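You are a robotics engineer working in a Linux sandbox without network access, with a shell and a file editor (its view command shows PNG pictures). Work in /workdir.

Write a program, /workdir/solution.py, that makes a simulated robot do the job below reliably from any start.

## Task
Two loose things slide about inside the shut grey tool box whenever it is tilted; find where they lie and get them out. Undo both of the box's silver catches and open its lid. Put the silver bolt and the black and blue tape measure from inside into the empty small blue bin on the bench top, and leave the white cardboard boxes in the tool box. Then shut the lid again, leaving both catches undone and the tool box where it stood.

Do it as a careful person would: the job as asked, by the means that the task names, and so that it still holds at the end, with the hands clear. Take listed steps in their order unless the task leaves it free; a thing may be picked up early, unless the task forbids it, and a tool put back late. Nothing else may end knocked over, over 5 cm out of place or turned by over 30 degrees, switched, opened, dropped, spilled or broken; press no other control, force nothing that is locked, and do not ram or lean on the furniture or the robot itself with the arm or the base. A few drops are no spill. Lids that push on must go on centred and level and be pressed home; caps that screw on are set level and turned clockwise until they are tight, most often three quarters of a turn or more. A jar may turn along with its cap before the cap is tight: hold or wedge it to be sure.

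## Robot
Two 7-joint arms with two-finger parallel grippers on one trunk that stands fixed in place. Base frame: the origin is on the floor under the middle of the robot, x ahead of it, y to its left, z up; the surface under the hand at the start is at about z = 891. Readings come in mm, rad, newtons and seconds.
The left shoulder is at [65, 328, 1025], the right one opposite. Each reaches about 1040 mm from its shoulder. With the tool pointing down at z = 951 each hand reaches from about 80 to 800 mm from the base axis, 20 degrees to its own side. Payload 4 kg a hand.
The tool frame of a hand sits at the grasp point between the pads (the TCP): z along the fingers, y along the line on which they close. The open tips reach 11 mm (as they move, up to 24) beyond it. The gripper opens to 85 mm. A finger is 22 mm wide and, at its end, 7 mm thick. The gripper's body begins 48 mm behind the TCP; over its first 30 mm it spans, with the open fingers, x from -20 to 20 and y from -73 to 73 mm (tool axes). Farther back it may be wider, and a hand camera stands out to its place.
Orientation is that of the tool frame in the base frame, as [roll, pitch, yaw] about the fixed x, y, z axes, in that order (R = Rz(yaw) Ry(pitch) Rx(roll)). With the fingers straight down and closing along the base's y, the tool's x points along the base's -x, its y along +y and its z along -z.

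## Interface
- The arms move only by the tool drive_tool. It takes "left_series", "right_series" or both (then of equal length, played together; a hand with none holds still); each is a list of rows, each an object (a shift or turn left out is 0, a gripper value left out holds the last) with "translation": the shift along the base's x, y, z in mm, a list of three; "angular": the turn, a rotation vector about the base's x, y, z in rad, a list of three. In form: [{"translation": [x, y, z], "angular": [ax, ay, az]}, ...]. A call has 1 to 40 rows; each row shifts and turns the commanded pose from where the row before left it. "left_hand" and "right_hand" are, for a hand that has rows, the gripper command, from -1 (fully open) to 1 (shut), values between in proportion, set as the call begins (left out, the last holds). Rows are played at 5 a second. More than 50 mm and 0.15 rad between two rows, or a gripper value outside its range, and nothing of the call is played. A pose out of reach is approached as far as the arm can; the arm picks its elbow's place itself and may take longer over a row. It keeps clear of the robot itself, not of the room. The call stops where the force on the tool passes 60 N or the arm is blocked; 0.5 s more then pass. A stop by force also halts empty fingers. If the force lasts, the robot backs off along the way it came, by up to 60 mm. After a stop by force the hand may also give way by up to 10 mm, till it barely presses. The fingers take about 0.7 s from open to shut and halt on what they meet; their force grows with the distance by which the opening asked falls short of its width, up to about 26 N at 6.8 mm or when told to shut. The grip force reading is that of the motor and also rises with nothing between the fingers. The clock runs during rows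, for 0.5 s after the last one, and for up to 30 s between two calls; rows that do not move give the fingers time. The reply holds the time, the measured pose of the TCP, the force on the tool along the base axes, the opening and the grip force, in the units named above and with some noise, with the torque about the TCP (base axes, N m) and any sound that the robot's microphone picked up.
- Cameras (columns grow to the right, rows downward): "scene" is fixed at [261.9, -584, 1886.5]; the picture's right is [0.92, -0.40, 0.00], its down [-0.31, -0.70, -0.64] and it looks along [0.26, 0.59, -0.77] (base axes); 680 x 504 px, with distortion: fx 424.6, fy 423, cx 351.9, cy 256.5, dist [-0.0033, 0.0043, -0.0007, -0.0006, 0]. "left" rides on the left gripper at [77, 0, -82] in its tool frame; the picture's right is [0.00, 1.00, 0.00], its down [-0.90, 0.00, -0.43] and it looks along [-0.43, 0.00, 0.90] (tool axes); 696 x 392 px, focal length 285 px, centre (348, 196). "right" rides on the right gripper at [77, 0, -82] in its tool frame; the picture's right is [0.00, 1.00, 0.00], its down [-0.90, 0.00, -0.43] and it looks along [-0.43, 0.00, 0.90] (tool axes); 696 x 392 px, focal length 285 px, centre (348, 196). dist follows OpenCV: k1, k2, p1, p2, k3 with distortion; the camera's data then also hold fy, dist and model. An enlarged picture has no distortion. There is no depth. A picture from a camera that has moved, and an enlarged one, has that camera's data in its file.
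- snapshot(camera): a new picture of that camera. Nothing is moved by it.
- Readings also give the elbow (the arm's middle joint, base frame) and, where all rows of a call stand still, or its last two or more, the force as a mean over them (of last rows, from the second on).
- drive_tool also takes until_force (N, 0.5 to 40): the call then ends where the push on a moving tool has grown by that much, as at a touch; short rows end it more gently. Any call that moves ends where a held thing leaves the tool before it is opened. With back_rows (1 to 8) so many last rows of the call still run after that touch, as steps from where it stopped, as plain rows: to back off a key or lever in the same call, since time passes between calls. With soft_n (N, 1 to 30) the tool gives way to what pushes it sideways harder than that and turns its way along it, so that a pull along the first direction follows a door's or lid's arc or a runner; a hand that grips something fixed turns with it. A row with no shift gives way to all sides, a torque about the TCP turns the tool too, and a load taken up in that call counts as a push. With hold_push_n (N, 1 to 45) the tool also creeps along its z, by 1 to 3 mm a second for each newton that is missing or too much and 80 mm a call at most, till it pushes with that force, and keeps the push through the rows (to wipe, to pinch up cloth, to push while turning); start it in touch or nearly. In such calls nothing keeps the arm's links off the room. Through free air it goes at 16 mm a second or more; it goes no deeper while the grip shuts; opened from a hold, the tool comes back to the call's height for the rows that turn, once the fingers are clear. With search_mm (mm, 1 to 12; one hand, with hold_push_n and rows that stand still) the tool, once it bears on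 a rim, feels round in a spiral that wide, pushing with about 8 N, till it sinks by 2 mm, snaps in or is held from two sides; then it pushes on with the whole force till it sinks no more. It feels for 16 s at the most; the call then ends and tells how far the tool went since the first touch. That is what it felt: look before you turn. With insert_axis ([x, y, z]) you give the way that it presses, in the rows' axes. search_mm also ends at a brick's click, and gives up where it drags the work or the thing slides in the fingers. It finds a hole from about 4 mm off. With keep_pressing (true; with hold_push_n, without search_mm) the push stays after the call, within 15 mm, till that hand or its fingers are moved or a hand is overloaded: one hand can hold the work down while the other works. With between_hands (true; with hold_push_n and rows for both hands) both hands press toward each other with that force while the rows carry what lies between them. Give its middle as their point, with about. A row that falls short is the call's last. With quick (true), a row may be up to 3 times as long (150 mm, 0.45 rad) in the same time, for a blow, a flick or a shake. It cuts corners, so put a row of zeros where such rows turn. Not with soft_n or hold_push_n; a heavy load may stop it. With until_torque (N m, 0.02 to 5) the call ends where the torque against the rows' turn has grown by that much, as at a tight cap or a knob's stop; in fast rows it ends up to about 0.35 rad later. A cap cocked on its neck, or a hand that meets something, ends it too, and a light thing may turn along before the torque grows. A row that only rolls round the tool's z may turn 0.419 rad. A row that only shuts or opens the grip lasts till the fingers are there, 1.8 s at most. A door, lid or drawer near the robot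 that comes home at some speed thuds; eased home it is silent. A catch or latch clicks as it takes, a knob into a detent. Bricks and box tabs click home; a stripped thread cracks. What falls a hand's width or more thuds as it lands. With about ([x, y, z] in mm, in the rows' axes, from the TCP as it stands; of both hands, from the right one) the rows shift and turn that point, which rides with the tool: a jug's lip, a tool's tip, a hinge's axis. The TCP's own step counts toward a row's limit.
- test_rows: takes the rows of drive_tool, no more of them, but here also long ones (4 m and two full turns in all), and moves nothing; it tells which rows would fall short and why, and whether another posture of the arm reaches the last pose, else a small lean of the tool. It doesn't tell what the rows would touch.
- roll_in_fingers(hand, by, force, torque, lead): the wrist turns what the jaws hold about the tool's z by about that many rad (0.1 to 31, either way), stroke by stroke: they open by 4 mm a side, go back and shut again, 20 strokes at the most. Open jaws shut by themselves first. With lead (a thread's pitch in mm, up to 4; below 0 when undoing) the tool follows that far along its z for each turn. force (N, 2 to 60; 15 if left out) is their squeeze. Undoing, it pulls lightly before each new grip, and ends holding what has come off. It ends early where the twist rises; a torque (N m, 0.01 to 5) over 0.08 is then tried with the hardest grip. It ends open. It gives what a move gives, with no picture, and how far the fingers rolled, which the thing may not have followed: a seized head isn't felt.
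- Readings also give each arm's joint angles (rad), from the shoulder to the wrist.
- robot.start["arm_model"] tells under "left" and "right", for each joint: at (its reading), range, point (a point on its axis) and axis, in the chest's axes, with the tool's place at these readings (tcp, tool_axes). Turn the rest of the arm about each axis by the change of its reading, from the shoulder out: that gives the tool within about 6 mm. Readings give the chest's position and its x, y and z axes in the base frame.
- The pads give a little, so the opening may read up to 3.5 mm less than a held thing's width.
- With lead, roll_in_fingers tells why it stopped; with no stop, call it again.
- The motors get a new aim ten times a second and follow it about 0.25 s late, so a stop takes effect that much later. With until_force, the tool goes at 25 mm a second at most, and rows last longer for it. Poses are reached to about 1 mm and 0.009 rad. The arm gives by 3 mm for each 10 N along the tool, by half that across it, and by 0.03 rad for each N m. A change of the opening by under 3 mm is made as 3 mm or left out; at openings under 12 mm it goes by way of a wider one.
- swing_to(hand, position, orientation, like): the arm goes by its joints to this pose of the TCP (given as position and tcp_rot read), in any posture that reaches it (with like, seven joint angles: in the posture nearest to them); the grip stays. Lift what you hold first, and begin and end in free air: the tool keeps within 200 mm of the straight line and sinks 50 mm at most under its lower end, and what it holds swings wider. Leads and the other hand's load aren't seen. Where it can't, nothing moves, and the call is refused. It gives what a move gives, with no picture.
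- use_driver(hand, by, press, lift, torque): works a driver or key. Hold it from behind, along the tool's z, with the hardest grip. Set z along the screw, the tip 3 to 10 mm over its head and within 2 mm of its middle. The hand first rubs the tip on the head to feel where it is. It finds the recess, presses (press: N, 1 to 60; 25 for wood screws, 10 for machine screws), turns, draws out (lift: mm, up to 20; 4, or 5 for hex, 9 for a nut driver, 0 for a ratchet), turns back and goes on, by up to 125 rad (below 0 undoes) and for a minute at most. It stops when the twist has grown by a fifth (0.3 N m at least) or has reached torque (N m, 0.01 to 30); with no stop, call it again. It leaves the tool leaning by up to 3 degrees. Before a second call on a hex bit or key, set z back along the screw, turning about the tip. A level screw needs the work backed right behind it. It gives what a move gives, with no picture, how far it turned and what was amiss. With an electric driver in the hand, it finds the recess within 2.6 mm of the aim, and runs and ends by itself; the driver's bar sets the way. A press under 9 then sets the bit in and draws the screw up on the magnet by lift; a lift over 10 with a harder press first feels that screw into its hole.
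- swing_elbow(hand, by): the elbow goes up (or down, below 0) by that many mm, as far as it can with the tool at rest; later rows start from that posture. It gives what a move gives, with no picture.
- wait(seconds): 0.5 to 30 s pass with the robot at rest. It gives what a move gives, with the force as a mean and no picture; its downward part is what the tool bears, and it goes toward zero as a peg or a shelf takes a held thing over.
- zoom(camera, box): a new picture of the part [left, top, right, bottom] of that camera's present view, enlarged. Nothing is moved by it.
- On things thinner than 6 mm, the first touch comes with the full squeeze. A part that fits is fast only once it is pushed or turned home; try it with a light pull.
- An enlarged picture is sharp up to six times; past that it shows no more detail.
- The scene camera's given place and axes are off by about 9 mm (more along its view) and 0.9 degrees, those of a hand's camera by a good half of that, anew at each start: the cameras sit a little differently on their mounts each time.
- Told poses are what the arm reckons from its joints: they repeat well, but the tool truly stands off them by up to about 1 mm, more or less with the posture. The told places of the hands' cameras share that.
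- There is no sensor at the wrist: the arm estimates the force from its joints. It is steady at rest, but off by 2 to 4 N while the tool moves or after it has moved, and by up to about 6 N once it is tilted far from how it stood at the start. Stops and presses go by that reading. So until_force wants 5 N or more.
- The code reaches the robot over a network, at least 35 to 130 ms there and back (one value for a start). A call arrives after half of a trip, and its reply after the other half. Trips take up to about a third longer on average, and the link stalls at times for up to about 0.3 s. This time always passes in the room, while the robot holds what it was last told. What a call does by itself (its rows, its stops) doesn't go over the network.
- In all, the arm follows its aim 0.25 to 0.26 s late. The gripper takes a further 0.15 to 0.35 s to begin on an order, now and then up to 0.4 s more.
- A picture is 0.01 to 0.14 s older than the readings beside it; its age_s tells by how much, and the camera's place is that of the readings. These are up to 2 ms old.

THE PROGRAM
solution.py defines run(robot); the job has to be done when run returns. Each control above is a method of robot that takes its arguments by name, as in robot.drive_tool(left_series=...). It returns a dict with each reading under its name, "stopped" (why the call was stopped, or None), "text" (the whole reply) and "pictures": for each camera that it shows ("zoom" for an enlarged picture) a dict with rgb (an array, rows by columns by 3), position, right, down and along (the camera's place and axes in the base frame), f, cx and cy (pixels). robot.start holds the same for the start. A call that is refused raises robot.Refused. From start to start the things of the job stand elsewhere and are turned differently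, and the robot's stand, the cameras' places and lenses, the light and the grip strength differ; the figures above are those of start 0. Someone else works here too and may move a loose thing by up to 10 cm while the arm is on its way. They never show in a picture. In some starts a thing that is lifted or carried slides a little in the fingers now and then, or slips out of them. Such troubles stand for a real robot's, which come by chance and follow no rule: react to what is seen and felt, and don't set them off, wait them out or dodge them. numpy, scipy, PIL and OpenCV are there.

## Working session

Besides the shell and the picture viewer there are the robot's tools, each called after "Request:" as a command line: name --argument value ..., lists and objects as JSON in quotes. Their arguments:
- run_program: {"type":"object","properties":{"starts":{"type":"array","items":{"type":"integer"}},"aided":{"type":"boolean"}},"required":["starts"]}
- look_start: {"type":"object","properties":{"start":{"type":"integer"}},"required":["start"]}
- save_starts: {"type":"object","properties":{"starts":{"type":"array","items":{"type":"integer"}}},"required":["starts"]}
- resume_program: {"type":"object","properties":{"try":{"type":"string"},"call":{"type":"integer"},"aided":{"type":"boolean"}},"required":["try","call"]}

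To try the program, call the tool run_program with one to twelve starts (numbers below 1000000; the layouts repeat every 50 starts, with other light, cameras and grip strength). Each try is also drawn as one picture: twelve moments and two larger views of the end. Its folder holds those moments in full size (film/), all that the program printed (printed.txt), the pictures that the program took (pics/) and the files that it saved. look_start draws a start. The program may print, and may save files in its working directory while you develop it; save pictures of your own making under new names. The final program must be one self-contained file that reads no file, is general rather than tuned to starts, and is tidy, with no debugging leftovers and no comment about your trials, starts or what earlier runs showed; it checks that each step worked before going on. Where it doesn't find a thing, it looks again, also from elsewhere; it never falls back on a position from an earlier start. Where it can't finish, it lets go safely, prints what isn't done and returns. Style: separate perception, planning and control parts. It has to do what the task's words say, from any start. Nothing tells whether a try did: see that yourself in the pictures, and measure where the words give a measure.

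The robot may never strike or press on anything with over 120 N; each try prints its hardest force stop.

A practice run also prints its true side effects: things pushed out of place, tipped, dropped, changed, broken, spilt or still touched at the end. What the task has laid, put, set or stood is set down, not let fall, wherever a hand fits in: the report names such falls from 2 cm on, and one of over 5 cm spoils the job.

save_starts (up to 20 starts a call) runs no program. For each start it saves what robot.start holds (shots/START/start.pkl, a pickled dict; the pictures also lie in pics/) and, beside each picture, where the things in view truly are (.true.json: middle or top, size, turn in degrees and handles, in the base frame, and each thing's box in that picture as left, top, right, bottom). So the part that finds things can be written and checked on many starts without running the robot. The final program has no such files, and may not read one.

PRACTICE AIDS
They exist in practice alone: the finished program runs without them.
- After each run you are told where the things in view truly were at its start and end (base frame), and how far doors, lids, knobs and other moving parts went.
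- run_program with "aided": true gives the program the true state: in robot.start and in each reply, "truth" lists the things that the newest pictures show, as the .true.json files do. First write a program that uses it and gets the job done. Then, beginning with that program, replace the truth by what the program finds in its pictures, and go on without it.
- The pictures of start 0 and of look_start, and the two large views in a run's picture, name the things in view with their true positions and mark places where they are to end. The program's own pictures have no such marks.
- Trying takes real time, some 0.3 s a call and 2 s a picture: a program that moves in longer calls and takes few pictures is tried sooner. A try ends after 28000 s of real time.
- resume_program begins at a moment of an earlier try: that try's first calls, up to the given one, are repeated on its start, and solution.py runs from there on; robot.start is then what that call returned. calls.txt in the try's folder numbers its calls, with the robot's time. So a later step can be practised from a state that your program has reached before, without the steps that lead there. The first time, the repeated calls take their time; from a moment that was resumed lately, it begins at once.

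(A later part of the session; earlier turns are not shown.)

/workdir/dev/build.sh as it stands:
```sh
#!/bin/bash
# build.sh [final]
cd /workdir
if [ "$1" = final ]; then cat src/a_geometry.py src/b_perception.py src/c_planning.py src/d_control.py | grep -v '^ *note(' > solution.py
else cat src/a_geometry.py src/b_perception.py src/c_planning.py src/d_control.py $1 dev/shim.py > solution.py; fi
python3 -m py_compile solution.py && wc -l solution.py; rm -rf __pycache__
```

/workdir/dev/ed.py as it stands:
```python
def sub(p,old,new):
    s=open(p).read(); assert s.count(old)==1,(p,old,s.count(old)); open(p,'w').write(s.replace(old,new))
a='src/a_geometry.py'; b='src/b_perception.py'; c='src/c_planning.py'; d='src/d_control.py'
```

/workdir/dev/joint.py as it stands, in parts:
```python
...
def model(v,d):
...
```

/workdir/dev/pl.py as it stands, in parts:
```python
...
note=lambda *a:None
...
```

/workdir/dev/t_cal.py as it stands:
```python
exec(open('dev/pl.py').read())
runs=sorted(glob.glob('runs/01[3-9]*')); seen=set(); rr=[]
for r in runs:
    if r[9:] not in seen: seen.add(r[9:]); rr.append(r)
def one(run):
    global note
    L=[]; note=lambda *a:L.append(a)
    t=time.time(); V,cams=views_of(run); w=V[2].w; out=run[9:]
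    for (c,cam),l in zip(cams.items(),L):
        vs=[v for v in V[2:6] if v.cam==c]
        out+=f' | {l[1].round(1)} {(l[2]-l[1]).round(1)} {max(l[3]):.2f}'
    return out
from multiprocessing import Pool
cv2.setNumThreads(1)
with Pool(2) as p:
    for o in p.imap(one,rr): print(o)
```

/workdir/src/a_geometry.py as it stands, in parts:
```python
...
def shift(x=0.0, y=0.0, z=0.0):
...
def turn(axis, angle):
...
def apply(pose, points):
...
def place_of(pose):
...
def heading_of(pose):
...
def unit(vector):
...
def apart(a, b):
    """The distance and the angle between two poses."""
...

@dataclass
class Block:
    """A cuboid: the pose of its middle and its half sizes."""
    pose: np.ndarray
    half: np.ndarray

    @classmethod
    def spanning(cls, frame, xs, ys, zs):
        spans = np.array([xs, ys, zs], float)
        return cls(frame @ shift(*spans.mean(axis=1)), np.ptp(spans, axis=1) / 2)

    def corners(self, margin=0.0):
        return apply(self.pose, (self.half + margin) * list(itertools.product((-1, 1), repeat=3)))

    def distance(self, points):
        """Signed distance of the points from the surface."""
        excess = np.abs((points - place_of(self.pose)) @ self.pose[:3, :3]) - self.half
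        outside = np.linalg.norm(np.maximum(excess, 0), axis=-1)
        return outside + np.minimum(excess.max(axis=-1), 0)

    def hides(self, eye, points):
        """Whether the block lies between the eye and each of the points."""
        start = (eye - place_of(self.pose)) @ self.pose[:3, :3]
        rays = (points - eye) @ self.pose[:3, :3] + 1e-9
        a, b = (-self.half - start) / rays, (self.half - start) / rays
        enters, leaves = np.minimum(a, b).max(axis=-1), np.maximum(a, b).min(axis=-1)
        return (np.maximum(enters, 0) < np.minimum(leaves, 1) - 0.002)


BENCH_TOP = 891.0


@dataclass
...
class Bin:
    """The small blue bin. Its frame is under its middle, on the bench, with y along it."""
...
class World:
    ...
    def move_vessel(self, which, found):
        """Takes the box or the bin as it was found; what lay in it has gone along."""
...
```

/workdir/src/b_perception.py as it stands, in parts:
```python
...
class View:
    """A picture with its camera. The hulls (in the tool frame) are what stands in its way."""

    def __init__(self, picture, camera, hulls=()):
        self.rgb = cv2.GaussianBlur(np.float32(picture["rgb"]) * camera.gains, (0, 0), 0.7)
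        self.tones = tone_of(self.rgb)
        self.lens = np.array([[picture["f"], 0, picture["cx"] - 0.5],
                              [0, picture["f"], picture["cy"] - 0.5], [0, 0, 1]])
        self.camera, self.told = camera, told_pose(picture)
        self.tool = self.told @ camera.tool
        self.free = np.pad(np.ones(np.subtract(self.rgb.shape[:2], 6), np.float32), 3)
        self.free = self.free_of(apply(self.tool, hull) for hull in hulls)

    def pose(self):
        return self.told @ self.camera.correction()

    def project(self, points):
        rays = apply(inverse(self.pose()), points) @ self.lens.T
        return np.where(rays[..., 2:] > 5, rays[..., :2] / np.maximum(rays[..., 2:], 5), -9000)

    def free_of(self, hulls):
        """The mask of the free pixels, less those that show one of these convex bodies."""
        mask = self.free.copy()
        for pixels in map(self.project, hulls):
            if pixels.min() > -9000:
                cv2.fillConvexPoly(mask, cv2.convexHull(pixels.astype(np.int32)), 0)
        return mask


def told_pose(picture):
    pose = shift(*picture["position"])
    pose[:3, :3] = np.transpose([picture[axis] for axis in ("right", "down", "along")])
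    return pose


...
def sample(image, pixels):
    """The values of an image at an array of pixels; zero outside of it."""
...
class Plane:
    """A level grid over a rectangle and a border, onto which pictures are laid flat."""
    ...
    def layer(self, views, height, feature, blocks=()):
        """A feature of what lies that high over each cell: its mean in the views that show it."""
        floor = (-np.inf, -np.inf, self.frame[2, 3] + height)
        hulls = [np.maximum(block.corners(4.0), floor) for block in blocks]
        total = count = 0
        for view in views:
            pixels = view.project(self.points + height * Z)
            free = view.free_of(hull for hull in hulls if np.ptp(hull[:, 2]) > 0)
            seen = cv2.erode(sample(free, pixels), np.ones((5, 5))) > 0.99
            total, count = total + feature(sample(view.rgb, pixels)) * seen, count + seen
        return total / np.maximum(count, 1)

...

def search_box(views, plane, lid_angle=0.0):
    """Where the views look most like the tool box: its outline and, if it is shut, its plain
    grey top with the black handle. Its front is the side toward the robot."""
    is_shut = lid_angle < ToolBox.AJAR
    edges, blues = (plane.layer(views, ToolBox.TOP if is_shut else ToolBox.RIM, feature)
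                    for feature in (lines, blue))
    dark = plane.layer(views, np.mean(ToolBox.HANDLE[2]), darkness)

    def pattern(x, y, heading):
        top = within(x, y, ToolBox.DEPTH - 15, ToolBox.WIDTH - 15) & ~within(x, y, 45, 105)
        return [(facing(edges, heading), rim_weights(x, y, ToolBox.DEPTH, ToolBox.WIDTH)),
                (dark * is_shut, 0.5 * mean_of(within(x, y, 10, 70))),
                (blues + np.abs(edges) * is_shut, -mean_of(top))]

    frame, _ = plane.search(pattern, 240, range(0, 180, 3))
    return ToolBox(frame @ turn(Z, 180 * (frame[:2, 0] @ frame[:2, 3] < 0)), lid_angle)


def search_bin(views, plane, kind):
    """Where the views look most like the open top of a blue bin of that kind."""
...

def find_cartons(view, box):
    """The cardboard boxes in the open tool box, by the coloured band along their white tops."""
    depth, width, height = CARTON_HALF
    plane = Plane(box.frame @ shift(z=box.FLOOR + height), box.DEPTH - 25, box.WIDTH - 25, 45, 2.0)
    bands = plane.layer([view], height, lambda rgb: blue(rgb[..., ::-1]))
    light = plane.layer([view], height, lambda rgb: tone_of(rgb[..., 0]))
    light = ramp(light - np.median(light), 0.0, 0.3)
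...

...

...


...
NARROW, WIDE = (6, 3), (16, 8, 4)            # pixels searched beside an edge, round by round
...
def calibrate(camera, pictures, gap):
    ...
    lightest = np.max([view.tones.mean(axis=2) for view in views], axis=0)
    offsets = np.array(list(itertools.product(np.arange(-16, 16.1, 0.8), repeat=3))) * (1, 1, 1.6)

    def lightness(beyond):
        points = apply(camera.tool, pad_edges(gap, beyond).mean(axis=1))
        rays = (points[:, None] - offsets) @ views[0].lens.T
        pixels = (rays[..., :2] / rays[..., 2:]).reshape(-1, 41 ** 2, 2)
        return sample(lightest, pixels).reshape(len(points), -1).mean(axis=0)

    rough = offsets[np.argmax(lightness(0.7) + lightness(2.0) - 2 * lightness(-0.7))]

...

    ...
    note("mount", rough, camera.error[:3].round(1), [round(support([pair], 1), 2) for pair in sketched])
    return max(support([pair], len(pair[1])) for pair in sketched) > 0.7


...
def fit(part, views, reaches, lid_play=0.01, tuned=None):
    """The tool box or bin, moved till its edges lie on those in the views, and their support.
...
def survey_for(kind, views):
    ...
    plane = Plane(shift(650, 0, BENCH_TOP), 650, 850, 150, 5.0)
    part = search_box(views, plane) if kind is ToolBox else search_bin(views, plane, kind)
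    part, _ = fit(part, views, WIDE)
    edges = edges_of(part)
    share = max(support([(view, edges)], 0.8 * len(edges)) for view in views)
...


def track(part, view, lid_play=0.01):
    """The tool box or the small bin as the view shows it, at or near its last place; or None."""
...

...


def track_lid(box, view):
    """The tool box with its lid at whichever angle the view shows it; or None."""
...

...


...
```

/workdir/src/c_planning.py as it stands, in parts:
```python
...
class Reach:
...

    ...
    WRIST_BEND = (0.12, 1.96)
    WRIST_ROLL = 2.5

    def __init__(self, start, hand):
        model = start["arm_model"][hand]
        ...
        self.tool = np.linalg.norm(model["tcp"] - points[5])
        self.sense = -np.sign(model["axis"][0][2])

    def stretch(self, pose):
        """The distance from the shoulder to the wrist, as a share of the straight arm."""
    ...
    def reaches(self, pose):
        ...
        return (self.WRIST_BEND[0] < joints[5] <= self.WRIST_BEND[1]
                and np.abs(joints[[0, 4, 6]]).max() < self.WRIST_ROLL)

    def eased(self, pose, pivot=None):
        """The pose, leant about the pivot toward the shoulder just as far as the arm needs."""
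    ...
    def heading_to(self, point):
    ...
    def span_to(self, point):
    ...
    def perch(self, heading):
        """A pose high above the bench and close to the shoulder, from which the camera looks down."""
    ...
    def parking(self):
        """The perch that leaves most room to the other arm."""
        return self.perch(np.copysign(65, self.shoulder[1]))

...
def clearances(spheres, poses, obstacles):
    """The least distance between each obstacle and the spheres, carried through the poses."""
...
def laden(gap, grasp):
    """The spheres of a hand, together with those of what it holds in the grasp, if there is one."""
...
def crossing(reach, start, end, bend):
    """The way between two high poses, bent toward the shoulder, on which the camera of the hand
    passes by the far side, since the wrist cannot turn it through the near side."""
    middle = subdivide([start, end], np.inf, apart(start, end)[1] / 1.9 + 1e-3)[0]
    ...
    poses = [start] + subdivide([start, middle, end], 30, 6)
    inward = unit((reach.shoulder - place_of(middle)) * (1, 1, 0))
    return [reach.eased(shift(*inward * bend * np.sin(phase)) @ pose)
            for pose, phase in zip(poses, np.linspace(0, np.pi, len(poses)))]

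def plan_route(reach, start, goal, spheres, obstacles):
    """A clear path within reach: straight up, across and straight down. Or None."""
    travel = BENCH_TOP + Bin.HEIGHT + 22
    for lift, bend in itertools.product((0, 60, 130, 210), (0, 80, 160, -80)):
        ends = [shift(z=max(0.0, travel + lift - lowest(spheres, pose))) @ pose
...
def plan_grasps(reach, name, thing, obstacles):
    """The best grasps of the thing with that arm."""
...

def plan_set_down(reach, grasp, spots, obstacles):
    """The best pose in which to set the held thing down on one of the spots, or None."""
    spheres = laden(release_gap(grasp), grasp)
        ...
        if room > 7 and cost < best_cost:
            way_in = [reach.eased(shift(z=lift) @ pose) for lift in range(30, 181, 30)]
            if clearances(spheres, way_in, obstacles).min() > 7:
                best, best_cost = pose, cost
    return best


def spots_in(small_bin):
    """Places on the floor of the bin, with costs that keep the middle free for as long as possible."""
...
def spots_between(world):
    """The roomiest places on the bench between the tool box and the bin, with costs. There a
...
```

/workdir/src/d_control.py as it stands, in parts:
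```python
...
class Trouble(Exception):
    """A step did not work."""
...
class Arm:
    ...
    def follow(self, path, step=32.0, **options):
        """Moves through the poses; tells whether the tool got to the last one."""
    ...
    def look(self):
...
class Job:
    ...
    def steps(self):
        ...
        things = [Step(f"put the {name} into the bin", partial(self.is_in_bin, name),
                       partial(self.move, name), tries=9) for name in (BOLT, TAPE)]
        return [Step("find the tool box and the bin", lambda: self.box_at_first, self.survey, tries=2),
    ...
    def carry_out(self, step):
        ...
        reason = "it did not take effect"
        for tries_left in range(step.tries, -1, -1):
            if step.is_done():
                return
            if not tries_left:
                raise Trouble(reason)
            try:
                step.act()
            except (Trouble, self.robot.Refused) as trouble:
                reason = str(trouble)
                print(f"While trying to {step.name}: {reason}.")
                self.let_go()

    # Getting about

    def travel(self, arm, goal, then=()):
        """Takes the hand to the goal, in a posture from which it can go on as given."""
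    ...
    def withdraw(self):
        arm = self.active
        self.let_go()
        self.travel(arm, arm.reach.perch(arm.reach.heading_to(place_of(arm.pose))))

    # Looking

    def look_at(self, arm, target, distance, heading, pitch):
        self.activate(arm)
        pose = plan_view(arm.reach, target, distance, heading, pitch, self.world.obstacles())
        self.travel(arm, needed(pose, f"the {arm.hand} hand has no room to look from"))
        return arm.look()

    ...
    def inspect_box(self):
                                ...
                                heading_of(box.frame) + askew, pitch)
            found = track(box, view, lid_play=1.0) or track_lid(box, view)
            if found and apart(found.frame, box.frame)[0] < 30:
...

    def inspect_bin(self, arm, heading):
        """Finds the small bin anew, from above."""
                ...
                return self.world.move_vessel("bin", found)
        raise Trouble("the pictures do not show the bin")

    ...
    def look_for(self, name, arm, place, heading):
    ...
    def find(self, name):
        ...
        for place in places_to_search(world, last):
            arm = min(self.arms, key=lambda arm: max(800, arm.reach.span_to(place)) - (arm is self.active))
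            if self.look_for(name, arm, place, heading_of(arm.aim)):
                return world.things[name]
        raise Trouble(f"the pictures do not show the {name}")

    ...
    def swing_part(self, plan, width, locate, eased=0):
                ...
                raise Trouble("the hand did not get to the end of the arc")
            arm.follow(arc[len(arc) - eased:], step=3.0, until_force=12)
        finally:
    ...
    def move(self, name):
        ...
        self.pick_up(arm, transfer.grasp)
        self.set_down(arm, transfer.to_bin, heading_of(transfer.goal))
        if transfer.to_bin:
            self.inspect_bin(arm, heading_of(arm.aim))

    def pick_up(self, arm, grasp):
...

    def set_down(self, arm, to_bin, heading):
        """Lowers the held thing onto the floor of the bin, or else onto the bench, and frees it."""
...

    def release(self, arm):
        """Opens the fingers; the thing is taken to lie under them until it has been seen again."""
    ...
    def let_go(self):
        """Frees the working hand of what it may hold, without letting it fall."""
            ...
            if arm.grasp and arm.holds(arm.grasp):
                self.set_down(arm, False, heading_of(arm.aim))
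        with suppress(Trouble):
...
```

View /workdir/runs/015_start87/film.png

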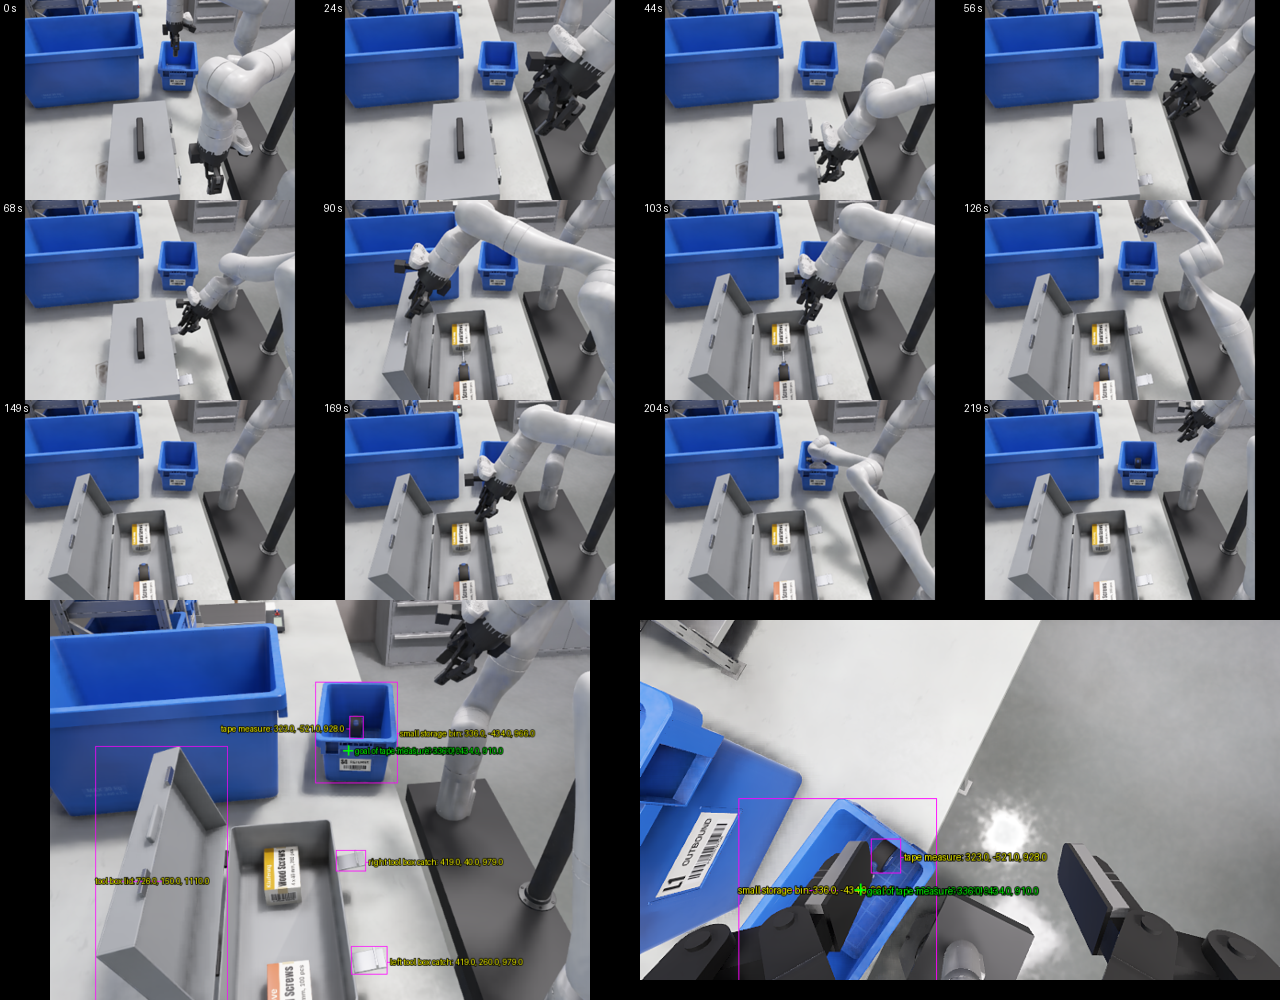

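```bash
cd /workdir && python3 - <<'E'
exec(open('dev/ed.py').read())
def between(p,x,y):
    s=open(p).read(); return s[s.index(x):s.index(y)] if y else s[s.index(x):]
# perception
sub(b,between(b,"        floor = (-np.inf, -np.inf","        return total / np.maximum(count, 1)"),'''        points, total, count = self.points + height * Z, 0, 0
        for view in views:
            pixels = view.project(points)
            free = sample(view.free, pixels)
            for block in blocks:
                free[block.hides(place_of(view.pose()), points, margin=3.0)] = 0
            seen = cv2.erode(free, np.ones((5, 5))) > 0.99
            total, count = total + feature(sample(view.rgb, pixels)) * seen, count + seen
''')
sub(b,'''        self.free = self.free_of(apply(self.tool, hull) for hull in hulls)
''','''        for pixels in (self.project(apply(self.tool, hull)) for hull in hulls):
            if pixels.min() > self.BEHIND:
                cv2.fillConvexPoly(self.free, cv2.convexHull(pixels.astype(np.int32)), 0)
''')
sub(b,between(b,"\n    def free_of(self","\n\ndef told_pose"),"")
sub(b,"np.maximum(rays[..., 2:], 5), -9000)","np.maximum(rays[..., 2:], 5), self.BEHIND)")
sub(b,'''are what stands in its way."""

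''','''are what stands in its way."""

    BEHIND = -9000                           # the pixel given to a point behind the camera

''')
sub(a,between(a,"    def hides(self","\n\nBENCH_TOP ="),'''    def hides(self, eye, points, margin):
        """Whether the block, grown by the margin, lies between the eye and each of the points."""
        enters, leaves = 0.0, 1.0
        for axis, half in zip(self.pose[:3, :3].T, self.half + margin):
            start, slope = (eye - place_of(self.pose)) @ axis, points @ axis - eye @ axis + 1e-9
            middle, reach = -start / slope, half / np.abs(slope)
            enters, leaves = np.maximum(enters, middle - reach), np.minimum(leaves, middle + reach)
        return enters < leaves
''')
sub(a,'''    def corners(self, margin=0.0):
        return apply(self.pose, (self.half + margin) * list(''','''    def corners(self):
        return apply(self.pose, self.half * list(''')
sub(b,'''    offsets = np.array(list(itertools.product(np.arange(-16, 16.1, 0.8), repeat=3))) * (1, 1, 1.6)
''','''    offsets = np.stack(np.mgrid[-16:16:0.8, -16:16:0.8, -32:32:1.4], axis=-1)
''')
sub(b,'''        rays = (points[:, None] - offsets) @ views[0].lens.T
        pixels = (rays[..., :2] / rays[..., 2:]).reshape(-1, 41 ** 2, 2)
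        return sample(lightest, pixels).reshape(len(points), -1).mean(axis=0)

    rough = offsets[np.argmax(''','''        rays = (points - offsets[..., None, :]) @ views[0].lens.T
        return sample(lightest, np.concatenate(rays[..., :2] / rays[..., 2:])).mean(axis=-1)

    rough = offsets.reshape(-1, 3)[np.argmax(''')
sub(b,"for pair in sketched) > 0.7","for pair in sketched) > 0.6")
sub(b,between(b,"def track(part","def track_lid"),'''def track(part, view, lid_play=0.01, roaming=False, least=0.55):
    """The tool box or the small bin as the view shows it at its last place, or, if it is roaming,
    anywhere near there. None if less than the least share of its edges is borne out."""
    def guesses():
        yield part, NARROW
        yield part, WIDE
        if roaming:
            plane = Plane(part.frame, 160, 160, 250, 5.0)
            yield search_for(type(part), [view], plane, getattr(part, "lid_angle", 0.0)), WIDE

    best = None
    for guess, reaches in guesses():
        fitted, share = fit(guess, [view], reaches, lid_play)
        note("track", type(part).__name__, round(share, 2), place_of(fitted.frame)[:2].round(1), round(heading_of(fitted.frame), 1), round(getattr(fitted, "lid_angle", 0), 1))
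        if share > least:
            best, least = fitted, share + 0.08
        if share > 0.8:
            break
    return best


''')
sub(b,'''    part = search_box(views, plane) if kind is ToolBox else search_bin(views, plane, kind)
    part, _ = fit(part, views, WIDE)
''','''    part, _ = fit(search_for(kind, views, plane), views, WIDE)
''')
sub(b,'''def find_cartons(''','''def search_for(kind, views, plane, lid_angle=0.0):
    return search_box(views, plane, lid_angle) if kind is ToolBox else search_bin(views, plane, kind)


def find_cartons(''')
sub(b,"def search_box(views, plane, lid_angle=0.0):","def search_box(views, plane, lid_angle):")
# planning
sub(c,'''    WRIST_ROLL = 2.5
''','''    WRIST_ROLL = 2.5
    ACROSS = 1.36                            # the turn toward the other arm that spares the mast
''')
sub(c,'''        self.sense = -np.sign(model["axis"][0][2])
''','''        self.sense = -np.sign(model["axis"][0][2])
        self.side = np.sign(self.shoulder[1])
''')
sub(c,'''                and np.abs(joints[[0, 4, 6]]).max() < self.WRIST_ROLL)''','''                and np.abs(joints[[0, 4, 6]]).max() < self.WRIST_ROLL
                and self.side * self.sense * joints[0] < self.ACROSS)''')
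sub(c,"self.perch(np.copysign(65, self.shoulder[1]))","self.perch(65 * self.side)")
sub(c,'''"""The way between two high poses, bent toward the shoulder, on which the camera of the hand
    passes by the far side, since the wrist cannot turn it through the near side."""''','''"""The way between two high poses, bent to its left by so much. The camera of the hand passes
    by the far side, since the wrist cannot turn it through the near side."""''')
sub(c,'''    inward = unit((reach.shoulder - place_of(middle)) * (1, 1, 0))
    return [reach.eased(shift(*inward * bend''','''    left = unit(np.cross(Z, place_of(end) - place_of(start) + 1e-6))
    return [reach.eased(shift(*left * bend''')
sub(c,"itertools.product((0, 60, 130, 210), (0, 80, 160, -80)):","itertools.product((0, 60, 130, 210), (0, 45, -45, 110, -110, 220, -220)):")
sub(c,'''"""The best pose in which to set the held thing down on one of the spots, or None."""''','''"""The best pose in which to set the held thing down on one of the spots, or None; and its cost."""''')
sub(c,'''                best, best_cost = pose, cost
    return best
''','''                best, best_cost = pose, cost
    return best, best_cost
''')
sub(c,'''            way_in = [reach.eased(shift(z=lift) @ pose) for lift in range(30, 181, 30)]
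            if clearances(spheres, way_in, obstacles).min() > 7:''','''            way = way_down(reach, pose)
            if all(map(reach.reaches, way)) and clearances(spheres, way, obstacles).min() > 7:''')
sub(c,'''def plan_set_down(''','''def way_down(reach, pose):
    """From above the rim of the bin to just past the pose, so that what is held is sure to bear."""
    return [reach.eased(shift(z=lift) @ pose) for lift in (168, 135, 105, 75, 45, 15, -3)]


def plan_set_down(''')
sub(c,between(c,"@dataclass\nclass Transfer:",None),'''@dataclass
class Transfer:
    reach: Reach
    grasp: Grasp
    goal: np.ndarray
    to_bin: bool


def plan_transfer(reaches, world, name):
    """Which of the arms (rather the first) takes the thing, and how: straight to the bin if it
    can, else to the bench, from where either of them takes it on. Or None."""
    obstacles = world.obstacles(but=name)
    grasps = [(grasp.cost + 8 * rank, grasp, reach) for rank, reach in enumerate(reaches)
              for grasp in plan_grasps(reach, name, world.things[name], obstacles)]
    grasps.sort(key=lambda option: option[0])
    best, best_cost = None, np.inf
    for to_bin, spots, detour in ((True, spots_in(world.bin), 0), (False, spots_between(world), 45)):
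        for grasp_cost, grasp, reach in grasps:
            if grasp_cost + detour >= best_cost:
                break
            goal, goal_cost = plan_set_down(reach, grasp, spots, obstacles)
            cost = grasp_cost + goal_cost + detour
            if (cost < best_cost and apart(goal, grasp.pose)[0] > 30
                    and plan_route(reach, grasp.above, goal, laden(grasp.width, grasp), obstacles)):
                best, best_cost = Transfer(reach, grasp, goal, to_bin), cost
    return best
''')
# control
sub(d,between(d,"        for tries_left in range(step.tries","    # Getting about"),'''        for tries_left in range(step.tries, -1, -1):
            try:
                if step.is_done():
                    return
                if tries_left:
                    step.act()
            except (Trouble, self.robot.Refused) as trouble:
                reason = str(trouble)
                print(f"While trying to {step.name}: {reason}.")
                self.let_go()
        raise Trouble(reason)

''')
sub(d,'''        arm = self.active
        self.let_go()
        self.travel(arm, arm.reach.perch(arm.reach.heading_to(place_of(arm.pose))))
''','''        self.let_go()
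        self.travel(self.active, self.active.reach.perch(0))
''')
sub(d,'''    # Looking

''','''    # Looking

    def watcher(self, place):
        """The arm to look at a place with: the one at work, unless the place is far from it."""
        return min(self.arms, key=lambda arm: max(800, arm.reach.span_to(place)) - (arm is self.active))

''')
sub(d,"track(box, view, lid_play=1.0) or","track(box, view, lid_play=1.0, roaming=True) or")
sub(d,between(d,"    def inspect_bin(self","        raise Trouble(\"the pictures do not show the bin"),'''    def inspect_bin(self, arm):
        """Finds the small bin anew, from above."""
        frame = self.world.bin.frame
        heading = heading_of(frame) + np.copysign(90, frame[:3, 1] @ arm.aim[:3, 0])
        target = apply(frame, (0, 0, Bin.HEIGHT)) + apply(turn(Z, heading), (45, 0, 0))
        for distance, pitch in ((310, 22), (450, 22), (420, 40)):
            view = self.look_at(arm, target, distance, heading, pitch)
            found = track(self.world.bin, view, roaming=True)
            if found:
                return self.world.move_vessel("bin", found)
''')
sub(d,between(d,"            arm = min(self.arms, key=lambda arm: max(800","        raise Trouble(f\"the pictures do not show the {name}"),'''            arm = self.watcher(place)
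            with suppress(Trouble):
                if self.look_for(name, arm, place, heading_of(arm.aim)):
                    return world.things[name]
''')
sub(d,'''        self.set_down(arm, transfer.to_bin, heading_of(transfer.goal))
        if transfer.to_bin:
            self.inspect_bin(arm, heading_of(arm.aim))
''','''        self.set_down(arm, transfer.to_bin)
        if transfer.to_bin:
            self.inspect_bin(self.watcher(place_of(arm.pose)))
''')
sub(d,between(d,"    def set_down(self","    def release(self"),'''    def hover(self, arm, to_bin):
        """Carries the held thing over a free spot in the bin, or else on the bench; returns the
        way down to it."""
        world, name = self.world, arm.grasp.name
        for spots in [spots_in(world.bin)] * to_bin + [spots_between(world)]:
            goal, _ = plan_set_down(arm.reach, arm.grasp, spots, world.obstacles(but=name))
            if goal is not None:
                way = way_down(arm.reach, goal)
                self.travel(arm, way[0], way[1:])
                return way
        raise Trouble(f"there is no room to set the {name} down")

    def set_down(self, arm, to_bin):
        """Lowers the held thing onto the floor of the bin, or else onto the bench, and frees it."""
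        for attempt in range(3):
            way = self.hover(arm, to_bin)
            if to_bin:
                found = attempt == 0 and track(self.world.bin, arm.look(), least=0.75)
                if found:
                    self.world.move_vessel("bin", found)
                else:
                    self.inspect_bin(arm)
                way = self.hover(arm, to_bin)
            arm.follow(way[1:], until_force=self.TOUCH)
            if apart(arm.pose, way[-1])[0] < 15 + 8 * attempt:
                return self.release(arm)
            arm.follow([way[0]])
        raise Trouble(f"the {arm.grasp.name} met something on its way down")

''')
sub(d,"self.set_down(arm, False, heading_of(arm.aim))","self.set_down(arm, to_bin=False)")
sub(d,"step=3.0, until_force=12","step=2.0, until_force=12")
sub(d,"tries=9)","tries=14)")
E
export OMP_NUM_THREADS=1 OPENBLAS_NUM_THREADS=1; python3 dev/t_plan.py | grep -v "L c[23] t0 l0 o42 bin | L c3 t0 l0 o64 bin"; python3 dev/t_cal.py | grep "start22\|start98\|start79"; dev/build.sh
```

```text
0  R c6 t20 l0 o42 bin | R c10 t30 l0 o64 bin 5s
1  L c7 t20 l0 o42 bin | R c10 t40 l0 o64 bin 5s
2  L c2 t0 l0 o42 bin | L c5 t10 l0 o64 bin 3s
3  L c2 t0 l0 o42 bin | L c5 t10 l0 o64 bin 3s
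4  L c2 t0 l0 o42 bin | L c5 t10 l0 o64 bin 2s
6  R c6 t20 l0 o42 bin | R c10 t30 l0 o64 bin 3s
7  L c2 t0 l0 o42 bin | L c5 t10 l0 o64 bin 2s
8  R c6 t10 l0 o42 bin | R c6 t20 l0 o64 bin 2s
10  R c6 t10 l0 o42 bin | R c10 t30 l0 o64 bin 4s
11  L c7 t20 l0 o42 bin | L c6 t20 l0 o64 bin 5s
12  L c5 t10 l0 o42 bin | R c6 t20 l0 o64 bin 4s
13  L c3 t0 l0 o42 bin | L c5 t10 l0 o64 bin 2s
14  L c3 t0 l0 o42 bin | L c5 t10 l0 o64 bin 2s
15  L c3 t0 l0 o42 bin | L c5 t10 l0 o64 bin 2s
16  L c7 t20 l0 o42 bin | L c5 t10 l0 o64 bin 3s
18  L c2 t0 l0 o42 bin | L c5 t10 l0 o64 bin 2s
19  L c7 t20 l0 o42 bin | R c8 t20 l0 o64 bin 5s
20  L c6 t20 l0 o42 bench[-200. -200.] > R c5 t20 l0 o42 bin | L c9 t30 l0 o64 bench[-200. -200.] > R c8 t30 l0 o64 bin 7s
21  L c5 t10 l0 o42 bin | L c5 t10 l0 o64 bin 4s
22  L c7 t20 l0 o42 bin | R c10 t40 l0 o64 bin 6s
23  L c5 t10 l0 o42 bin | R c10 t30 l0 o64 bin 4s
24  L c3 t0 l0 o42 bin | L c5 t10 l0 o64 bin 3s
25  L c2 t0 l0 o42 bin | L c5 t10 l0 o64 bin 2s
26  L c2 t0 l0 o42 bin | L c5 t10 l0 o64 bin 3s
28  L c5 t10 l0 o42 bin | L c5 t10 l0 o64 bin 4s
29  R c15 t30 l0 o42 bin | R c20 t31 l-10 o64 bin 5s
30  L c3 t0 l0 o42 bin | L c5 t10 l0 o64 bin 2s
31  L c5 t10 l0 o42 bin | L c5 t10 l0 o64 bin 3s
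32  L c3 t0 l0 o42 bin | L c5 t10 l0 o64 bin 2s
33  L c5 t10 l0 o42 bin | R c10 t30 l0 o64 bin 4s
34  L c5 t10 l0 o42 bin | R c10 t30 l0 o64 bin 4s
35  L c3 t0 l0 o42 bin | L c5 t10 l0 o64 bin 2s
37  R c2 t0 l0 o42 bin | R c7 t10 l0 o64 bin 4s
38  L c2 t0 l0 o42 bin | L c5 t10 l0 o64 bin 2s
39  R c6 t10 l0 o42 bin | R c10 t30 l0 o64 bin 4s
40  L c2 t0 l0 o42 bin | L c5 t10 l0 o64 bin 2s
41  L c5 t10 l0 o42 bin | R c10 t30 l0 o64 bin 3s
42  R c6 t20 l0 o42 bin | R c10 t30 l0 o64 bin 4s
43  L c7 t20 l0 o42 bin | R c8 t20 l0 o64 bin 5s
44  L c2 t0 l0 o42 bin | L c5 t10 l0 o64 bin 2s
45  L c7 t20 l0 o42 bin | R c10 t30 l0 o64 bin 4s
46  L c2 t0 l0 o42 bin | L c5 t10 l0 o64 bin 2s
47  L c2 t0 l0 o42 bin | L c5 t10 l0 o64 bin 2s
48  L c7 t20 l0 o42 bin | R c10 t40 l0 o64 bin 4s
49  L c3 t0 l0 o42 bin | L c5 t10 l0 o64 bin 2s
start22 | [ 0.8  2.4 11.4] [ 0.1 -0.9 -0.2] 0.72 | [-4.   0.   7.2] [-0.3 -0.2 -0.1] 1.00
start79 | [-5.6 -2.4 -8.2] [-0.3 -0.7  0.1] 1.00 | [ 0.   0.8 -5.4] [-0.3  0.1 -0.1] 1.00
start98 | [-2.4 -0.8 -8.2] [ 0.1 -0.3 -0.1] 1.00 | [ -2.4  -1.6 -20.8] [ 0.1 -0.3 -0.1] 1.00
1609 solution.py
```

Request:
run_program --starts '[89,20,79,87,112,119,142,161]' --aided true

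```text
start 89: the program ran to its end; ended at 357 s after 170 calls; force stops 0; side effects: none; picture: runs/016_start89/film.png
truly, at the start (base frame, mm): left tool box catch middle [484.0, 310.0, 1009.0], turned to 0.0 degrees (shut 0.0, open 80.0); right tool box catch middle [484.0, 90.0, 1009.0], turned to 0.0 degrees (shut 0.0, open 80.0); tool box lid middle [598.0, 200.0, 1057.0], turned to -0.0 degrees (shut 0.0, open 105.0); small storage bin middle [425.0, -423.0, 966.0], turned 174.0 degrees; tool box middle [603.0, 200.0, 954.0], turned -90.0 degrees
truly, at the end (base frame, mm): left tool box catch middle [469.0, 311.0, 979.0], turned to 80.0 degrees (shut 0.0, open 80.0); right tool box catch middle [468.0, 91.0, 979.0], turned to 80.0 degrees (shut 0.0, open 80.0); tool box lid middle [597.0, 201.0, 1057.0], turned to -0.0 degrees (shut 0.0, open 105.0); bolt middle [430.0, -383.0, 903.0], turned -93.0 degrees; small storage bin middle [425.0, -423.0, 966.0], turned 174.0 degrees; tape measure middle [422.0, -467.0, 928.0], turned 84.0 degrees
truly, parts that move: left tool box catch turns from 0 (shut) to 80 (open) degrees: 0 at the start, 0 to 80 on the way, 80 at the end; right tool box catch turns from 0 (shut) to 80 (open) degrees: 0 at the start, 0 to 80 on the way, 80 at the end; tool box lid turns from 0 (shut) to 105 (open) degrees: -0 at the start, -0 to 105 on the way, -0 at the end
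While trying to put the bolt into the bin: the bolt slipped out of the fingers.
While trying to put the bolt into the bin: the bolt slipped out of the fingers.
While trying to put the tape measure into the bin: the right hand did not get to where it was sent.
All steps are done. The tool box stands 1 mm and 0 degrees from where it stood.

start 20: the program ran to its end; ended at 361 s after 182 calls; force stops 0; side effects: none; picture: runs/016_start20/film.png
truly, at the start (base frame, mm): left tool box catch middle [477.0, 208.0, 1009.0], turned to 0.0 degrees (shut 0.0, open 80.0); right tool box catch middle [632.0, 52.0, 1009.0], turned to 0.0 degrees (shut 0.0, open 80.0); tool box lid middle [635.0, 210.0, 1057.0], turned to -0.0 degrees (shut 0.0, open 105.0); small storage bin middle [789.0, -242.0, 966.0], turned -128.0 degrees; tool box middle [639.0, 215.0, 954.0], turned -45.0 degrees
truly, at the end (base frame, mm): left tool box catch middle [458.0, 206.0, 979.0], turned to 80.0 degrees (shut 0.0, open 80.0); right tool box catch middle [612.0, 49.0, 979.0], turned to 80.0 degrees (shut 0.0, open 80.0); tool box lid middle [626.0, 218.0, 1057.0], turned to -0.0 degrees (shut 0.0, open 105.0); bolt middle [840.0, -281.0, 904.0], turned -39.0 degrees; small storage bin middle [789.0, -242.0, 966.0], turned -128.0 degrees; tape measure middle [773.0, -230.0, 928.0], turned -37.0 degrees
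truly, parts that move: left tool box catch turns from 0 (shut) to 80 (open) degrees: 0 at the start, 0 to 80 on the way, 80 at the end; right tool box catch turns from 0 (shut) to 80 (open) degrees: 0 at the start, 0 to 80 on the way, 80 at the end; tool box lid turns from 0 (shut) to 105 (open) degrees: -0 at the start, -0 to 105 on the way, -0 at the end
While trying to put the bolt into the bin: the fingers did not get hold of the bolt.
All steps are done. The tool box stands 12 mm and 1 degrees from where it stood.

start 79: the program ran to its end; ended at 299 s after 151 calls; force stops 0; side effects: none; picture: runs/016_start79/film.png
truly, at the start (base frame, mm): left tool box catch middle [534.0, 310.0, 1009.0], turned to 0.0 degrees (shut 0.0, open 80.0); right tool box catch middle [534.0, 90.0, 1009.0], turned to 0.0 degrees (shut 0.0, open 80.0); tool box lid middle [648.0, 200.0, 1057.0], turned to -0.0 degrees (shut 0.0, open 105.0); small storage bin middle [474.0, -432.0, 966.0], turned -175.0 degrees; tool box middle [653.0, 200.0, 954.0], turned -90.0 degrees
truly, at the end (base frame, mm): left tool box catch middle [519.0, 311.0, 979.0], turned to 80.0 degrees (shut 0.0, open 80.0); right tool box catch middle [518.0, 91.0, 979.0], turned to 80.0 degrees (shut 0.0, open 80.0); tool box lid middle [647.0, 201.0, 1057.0], turned to -0.0 degrees (shut 0.0, open 105.0); bolt middle [471.0, -393.0, 904.0], turned -66.0 degrees; small storage bin middle [474.0, -432.0, 966.0], turned -175.0 degrees; tape measure middle [480.0, -482.0, 928.0], turned 115.0 degrees
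truly, parts that move: left tool box catch turns from 0 (shut) to 80 (open) degrees: 0 at the start, 0 to 80 on the way, 80 at the end; right tool box catch turns from 0 (shut) to 80 (open) degrees: 0 at the start, 0 to 80 on the way, 80 at the end; tool box lid turns from 0 (shut) to 105 (open) degrees: -0 at the start, -0 to 105 on the way, -0 at the end
All steps are done. The tool box stands 2 mm and 1 degrees from where it stood.

start 87: the program ran to its end; ended at 258 s after 134 calls; force stops 0; side effects: none; picture: runs/016_start87/film.png
truly, at the start (base frame, mm): left tool box catch middle [434.0, 260.0, 1009.0], turned to 0.0 degrees (shut 0.0, open 80.0); right tool box catch middle [434.0, 40.0, 1009.0], turned to 0.0 degrees (shut 0.0, open 80.0); tool box lid middle [548.0, 150.0, 1057.0], turned to -0.0 degrees (shut 0.0, open 105.0); small storage bin middle [336.0, -434.0, 966.0], turned 171.0 degrees; tool box middle [553.0, 150.0, 954.0], turned -90.0 degrees
truly, at the end (base frame, mm): left tool box catch middle [421.0, 260.0, 979.0], turned to 80.0 degrees (shut 0.0, open 80.0); right tool box catch middle [420.0, 40.0, 979.0], turned to 80.0 degrees (shut 0.0, open 80.0); tool box lid middle [549.0, 150.0, 1057.0], turned to -0.0 degrees (shut 0.0, open 105.0); small storage bin middle [336.0, -434.0, 966.0], turned 171.0 degrees; tape measure middle [331.0, -483.0, 928.0], turned 81.0 degrees
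truly, parts that move: left tool box catch turns from 0 (shut) to 80 (open) degrees: 0 at the start, 0 to 80 on the way, 80 at the end; right tool box catch turns from 0 (shut) to 80 (open) degrees: 0 at the start, 0 to 80 on the way, 80 at the end; tool box lid turns from 0 (shut) to 105 (open) degrees: -0 at the start, -0 to 105 on the way, -0 at the end
All steps are done. The tool box stands 2 mm and 0 degrees from where it stood.

start 112: the program ran to its end; ended at 261 s after 136 calls; force stops 0; side effects: none; picture: runs/016_start112/film.png
truly, at the start (base frame, mm): left tool box catch middle [434.0, 310.0, 1009.0], turned to 0.0 degrees (shut 0.0, open 80.0); right tool box catch middle [434.0, 90.0, 1009.0], turned to 0.0 degrees (shut 0.0, open 80.0); tool box lid middle [548.0, 200.0, 1057.0], turned to -0.0 degrees (shut 0.0, open 105.0); small storage bin middle [333.0, -380.0, 966.0], turned -175.0 degrees; tool box middle [553.0, 200.0, 954.0], turned -90.0 degrees
truly, at the end (base frame, mm): left tool box catch middle [419.0, 310.0, 979.0], turned to 80.0 degrees (shut 0.0, open 80.0); right tool box catch middle [419.0, 90.0, 979.0], turned to 80.0 degrees (shut 0.0, open 80.0); tool box lid middle [547.0, 200.0, 1057.0], turned to -0.0 degrees (shut 0.0, open 105.0); bolt middle [331.0, -353.0, 904.0], turned -86.0 degrees; small storage bin middle [333.0, -380.0, 966.0], turned -175.0 degrees; tape measure middle [338.0, -439.0, 928.0], turned 95.0 degrees
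truly, parts that move: left tool box catch turns from 0 (shut) to 80 (open) degrees: 0 at the start, 0 to 80 on the way, 80 at the end; right tool box catch turns from 0 (shut) to 80 (open) degrees: 0 at the start, 0 to 80 on the way, 80 at the end; tool box lid turns from 0 (shut) to 105 (open) degrees: -0 at the start, -0 to 105 on the way, -0 at the end
All steps are done. The tool box stands 2 mm and 0 degrees from where it stood.

start 119: the program ran to its end; ended at 300 s after 145 calls; force stops 0; side effects: none; picture: runs/016_start119/film.png
truly, at the start (base frame, mm): left tool box catch middle [484.0, 260.0, 1009.0], turned to 0.0 degrees (shut 0.0, open 80.0); right tool box catch middle [484.0, 40.0, 1009.0], turned to 0.0 degrees (shut 0.0, open 80.0); tool box lid middle [598.0, 150.0, 1057.0], turned to -0.0 degrees (shut 0.0, open 105.0); small storage bin middle [414.0, -353.0, 966.0], turned 7.0 degrees; tool box middle [603.0, 150.0, 954.0], turned -90.0 degrees
truly, at the end (base frame, mm): left tool box catch middle [467.0, 260.0, 979.0], turned to 80.0 degrees (shut 0.0, open 80.0); right tool box catch middle [467.0, 40.0, 979.0], turned to 80.0 degrees (shut 0.0, open 80.0); tool box lid middle [596.0, 150.0, 1057.0], turned to -0.0 degrees (shut 0.0, open 105.0); bolt middle [414.0, -346.0, 904.0], turned -85.0 degrees; small storage bin middle [414.0, -353.0, 966.0], turned 7.0 degrees; tape measure middle [428.0, -432.0, 928.0], turned 97.0 degrees
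truly, parts that move: left tool box catch turns from 0 (shut) to 80 (open) degrees: 0 at the start, 0 to 80 on the way, 80 at the end; right tool box catch turns from 0 (shut) to 80 (open) degrees: 0 at the start, 0 to 80 on the way, 80 at the end; tool box lid turns from 0 (shut) to 105 (open) degrees: -0 at the start, -0 to 105 on the way, -0 at the end
While trying to put the tape measure into the bin: the tape measure is not where it was.
All steps are done. The tool box stands 2 mm and 0 degrees from where it stood.

start 142: the program ran to its end; ended at 269 s after 135 calls; force stops 0; side effects: none; picture: runs/016_start142/film.png
truly, at the start (base frame, mm): left tool box catch middle [534.0, 260.0, 1009.0], turned to 0.0 degrees (shut 0.0, open 80.0); right tool box catch middle [534.0, 40.0, 1009.0], turned to 0.0 degrees (shut 0.0, open 80.0); tool box lid middle [648.0, 150.0, 1057.0], turned to -0.0 degrees (shut 0.0, open 105.0); small storage bin middle [498.0, -338.0, 966.0], turned -177.0 degrees; tool box middle [653.0, 150.0, 954.0], turned -90.0 degrees
truly, at the end (base frame, mm): left tool box catch middle [517.0, 258.0, 979.0], turned to 80.0 degrees (shut 0.0, open 80.0); right tool box catch middle [519.0, 38.0, 979.0], turned to 80.0 degrees (shut 0.0, open 80.0); tool box lid middle [647.0, 149.0, 1057.0], turned to -0.0 degrees (shut 0.0, open 105.0); bolt middle [499.0, -359.0, 904.0], turned -89.0 degrees; small storage bin middle [498.0, -338.0, 966.0], turned -177.0 degrees; tape measure middle [496.0, -274.0, 928.0], turned -88.0 degrees
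truly, parts that move: left tool box catch turns from 0 (shut) to 80 (open) degrees: 0 at the start, 0 to 80 on the way, 80 at the end; right tool box catch turns from 0 (shut) to 80 (open) degrees: 0 at the start, 0 to 80 on the way, 80 at the end; tool box lid turns from 0 (shut) to 105 (open) degrees: -0 at the start, -0 to 105 on the way, -0 at the end
All steps are done. The tool box stands 1 mm and 0 degrees from where it stood.

start 161: the program ran to its end; ended at 239 s after 126 calls; force stops 0; side effects: none; picture: runs/016_start161/film.png
truly, at the start (base frame, mm): left tool box catch middle [484.0, 360.0, 1009.0], turned to 0.0 degrees (shut 0.0, open 80.0); right tool box catch middle [484.0, 140.0, 1009.0], turned to 0.0 degrees (shut 0.0, open 80.0); tool box lid middle [598.0, 250.0, 1057.0], turned to -0.0 degrees (shut 0.0, open 105.0); small storage bin middle [406.0, -334.0, 966.0], turned -22.0 degrees
truly, at the end (base frame, mm): left tool box catch middle [469.0, 361.0, 979.0], turned to 80.0 degrees (shut 0.0, open 80.0); right tool box catch middle [468.0, 141.0, 979.0], turned to 80.0 degrees (shut 0.0, open 80.0); tool box lid middle [597.0, 250.0, 1057.0], turned to -0.0 degrees (shut 0.0, open 105.0); small storage bin middle [406.0, -334.0, 966.0], turned -22.0 degrees; tape measure middle [385.0, -392.0, 928.0], turned 68.0 degrees
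truly, parts that move: left tool box catch turns from 0 (shut) to 80 (open) degrees: 0 at the start, 0 to 80 on the way, 80 at the end; right tool box catch turns from 0 (shut) to 80 (open) degrees: 0 at the start, 0 to 80 on the way, 80 at the end; tool box lid turns from 0 (shut) to 105 (open) degrees: -0 at the start, -0 to 105 on the way, -0 at the end
All steps are done. The tool box stands 3 mm and 0 degrees from where it stood.
```

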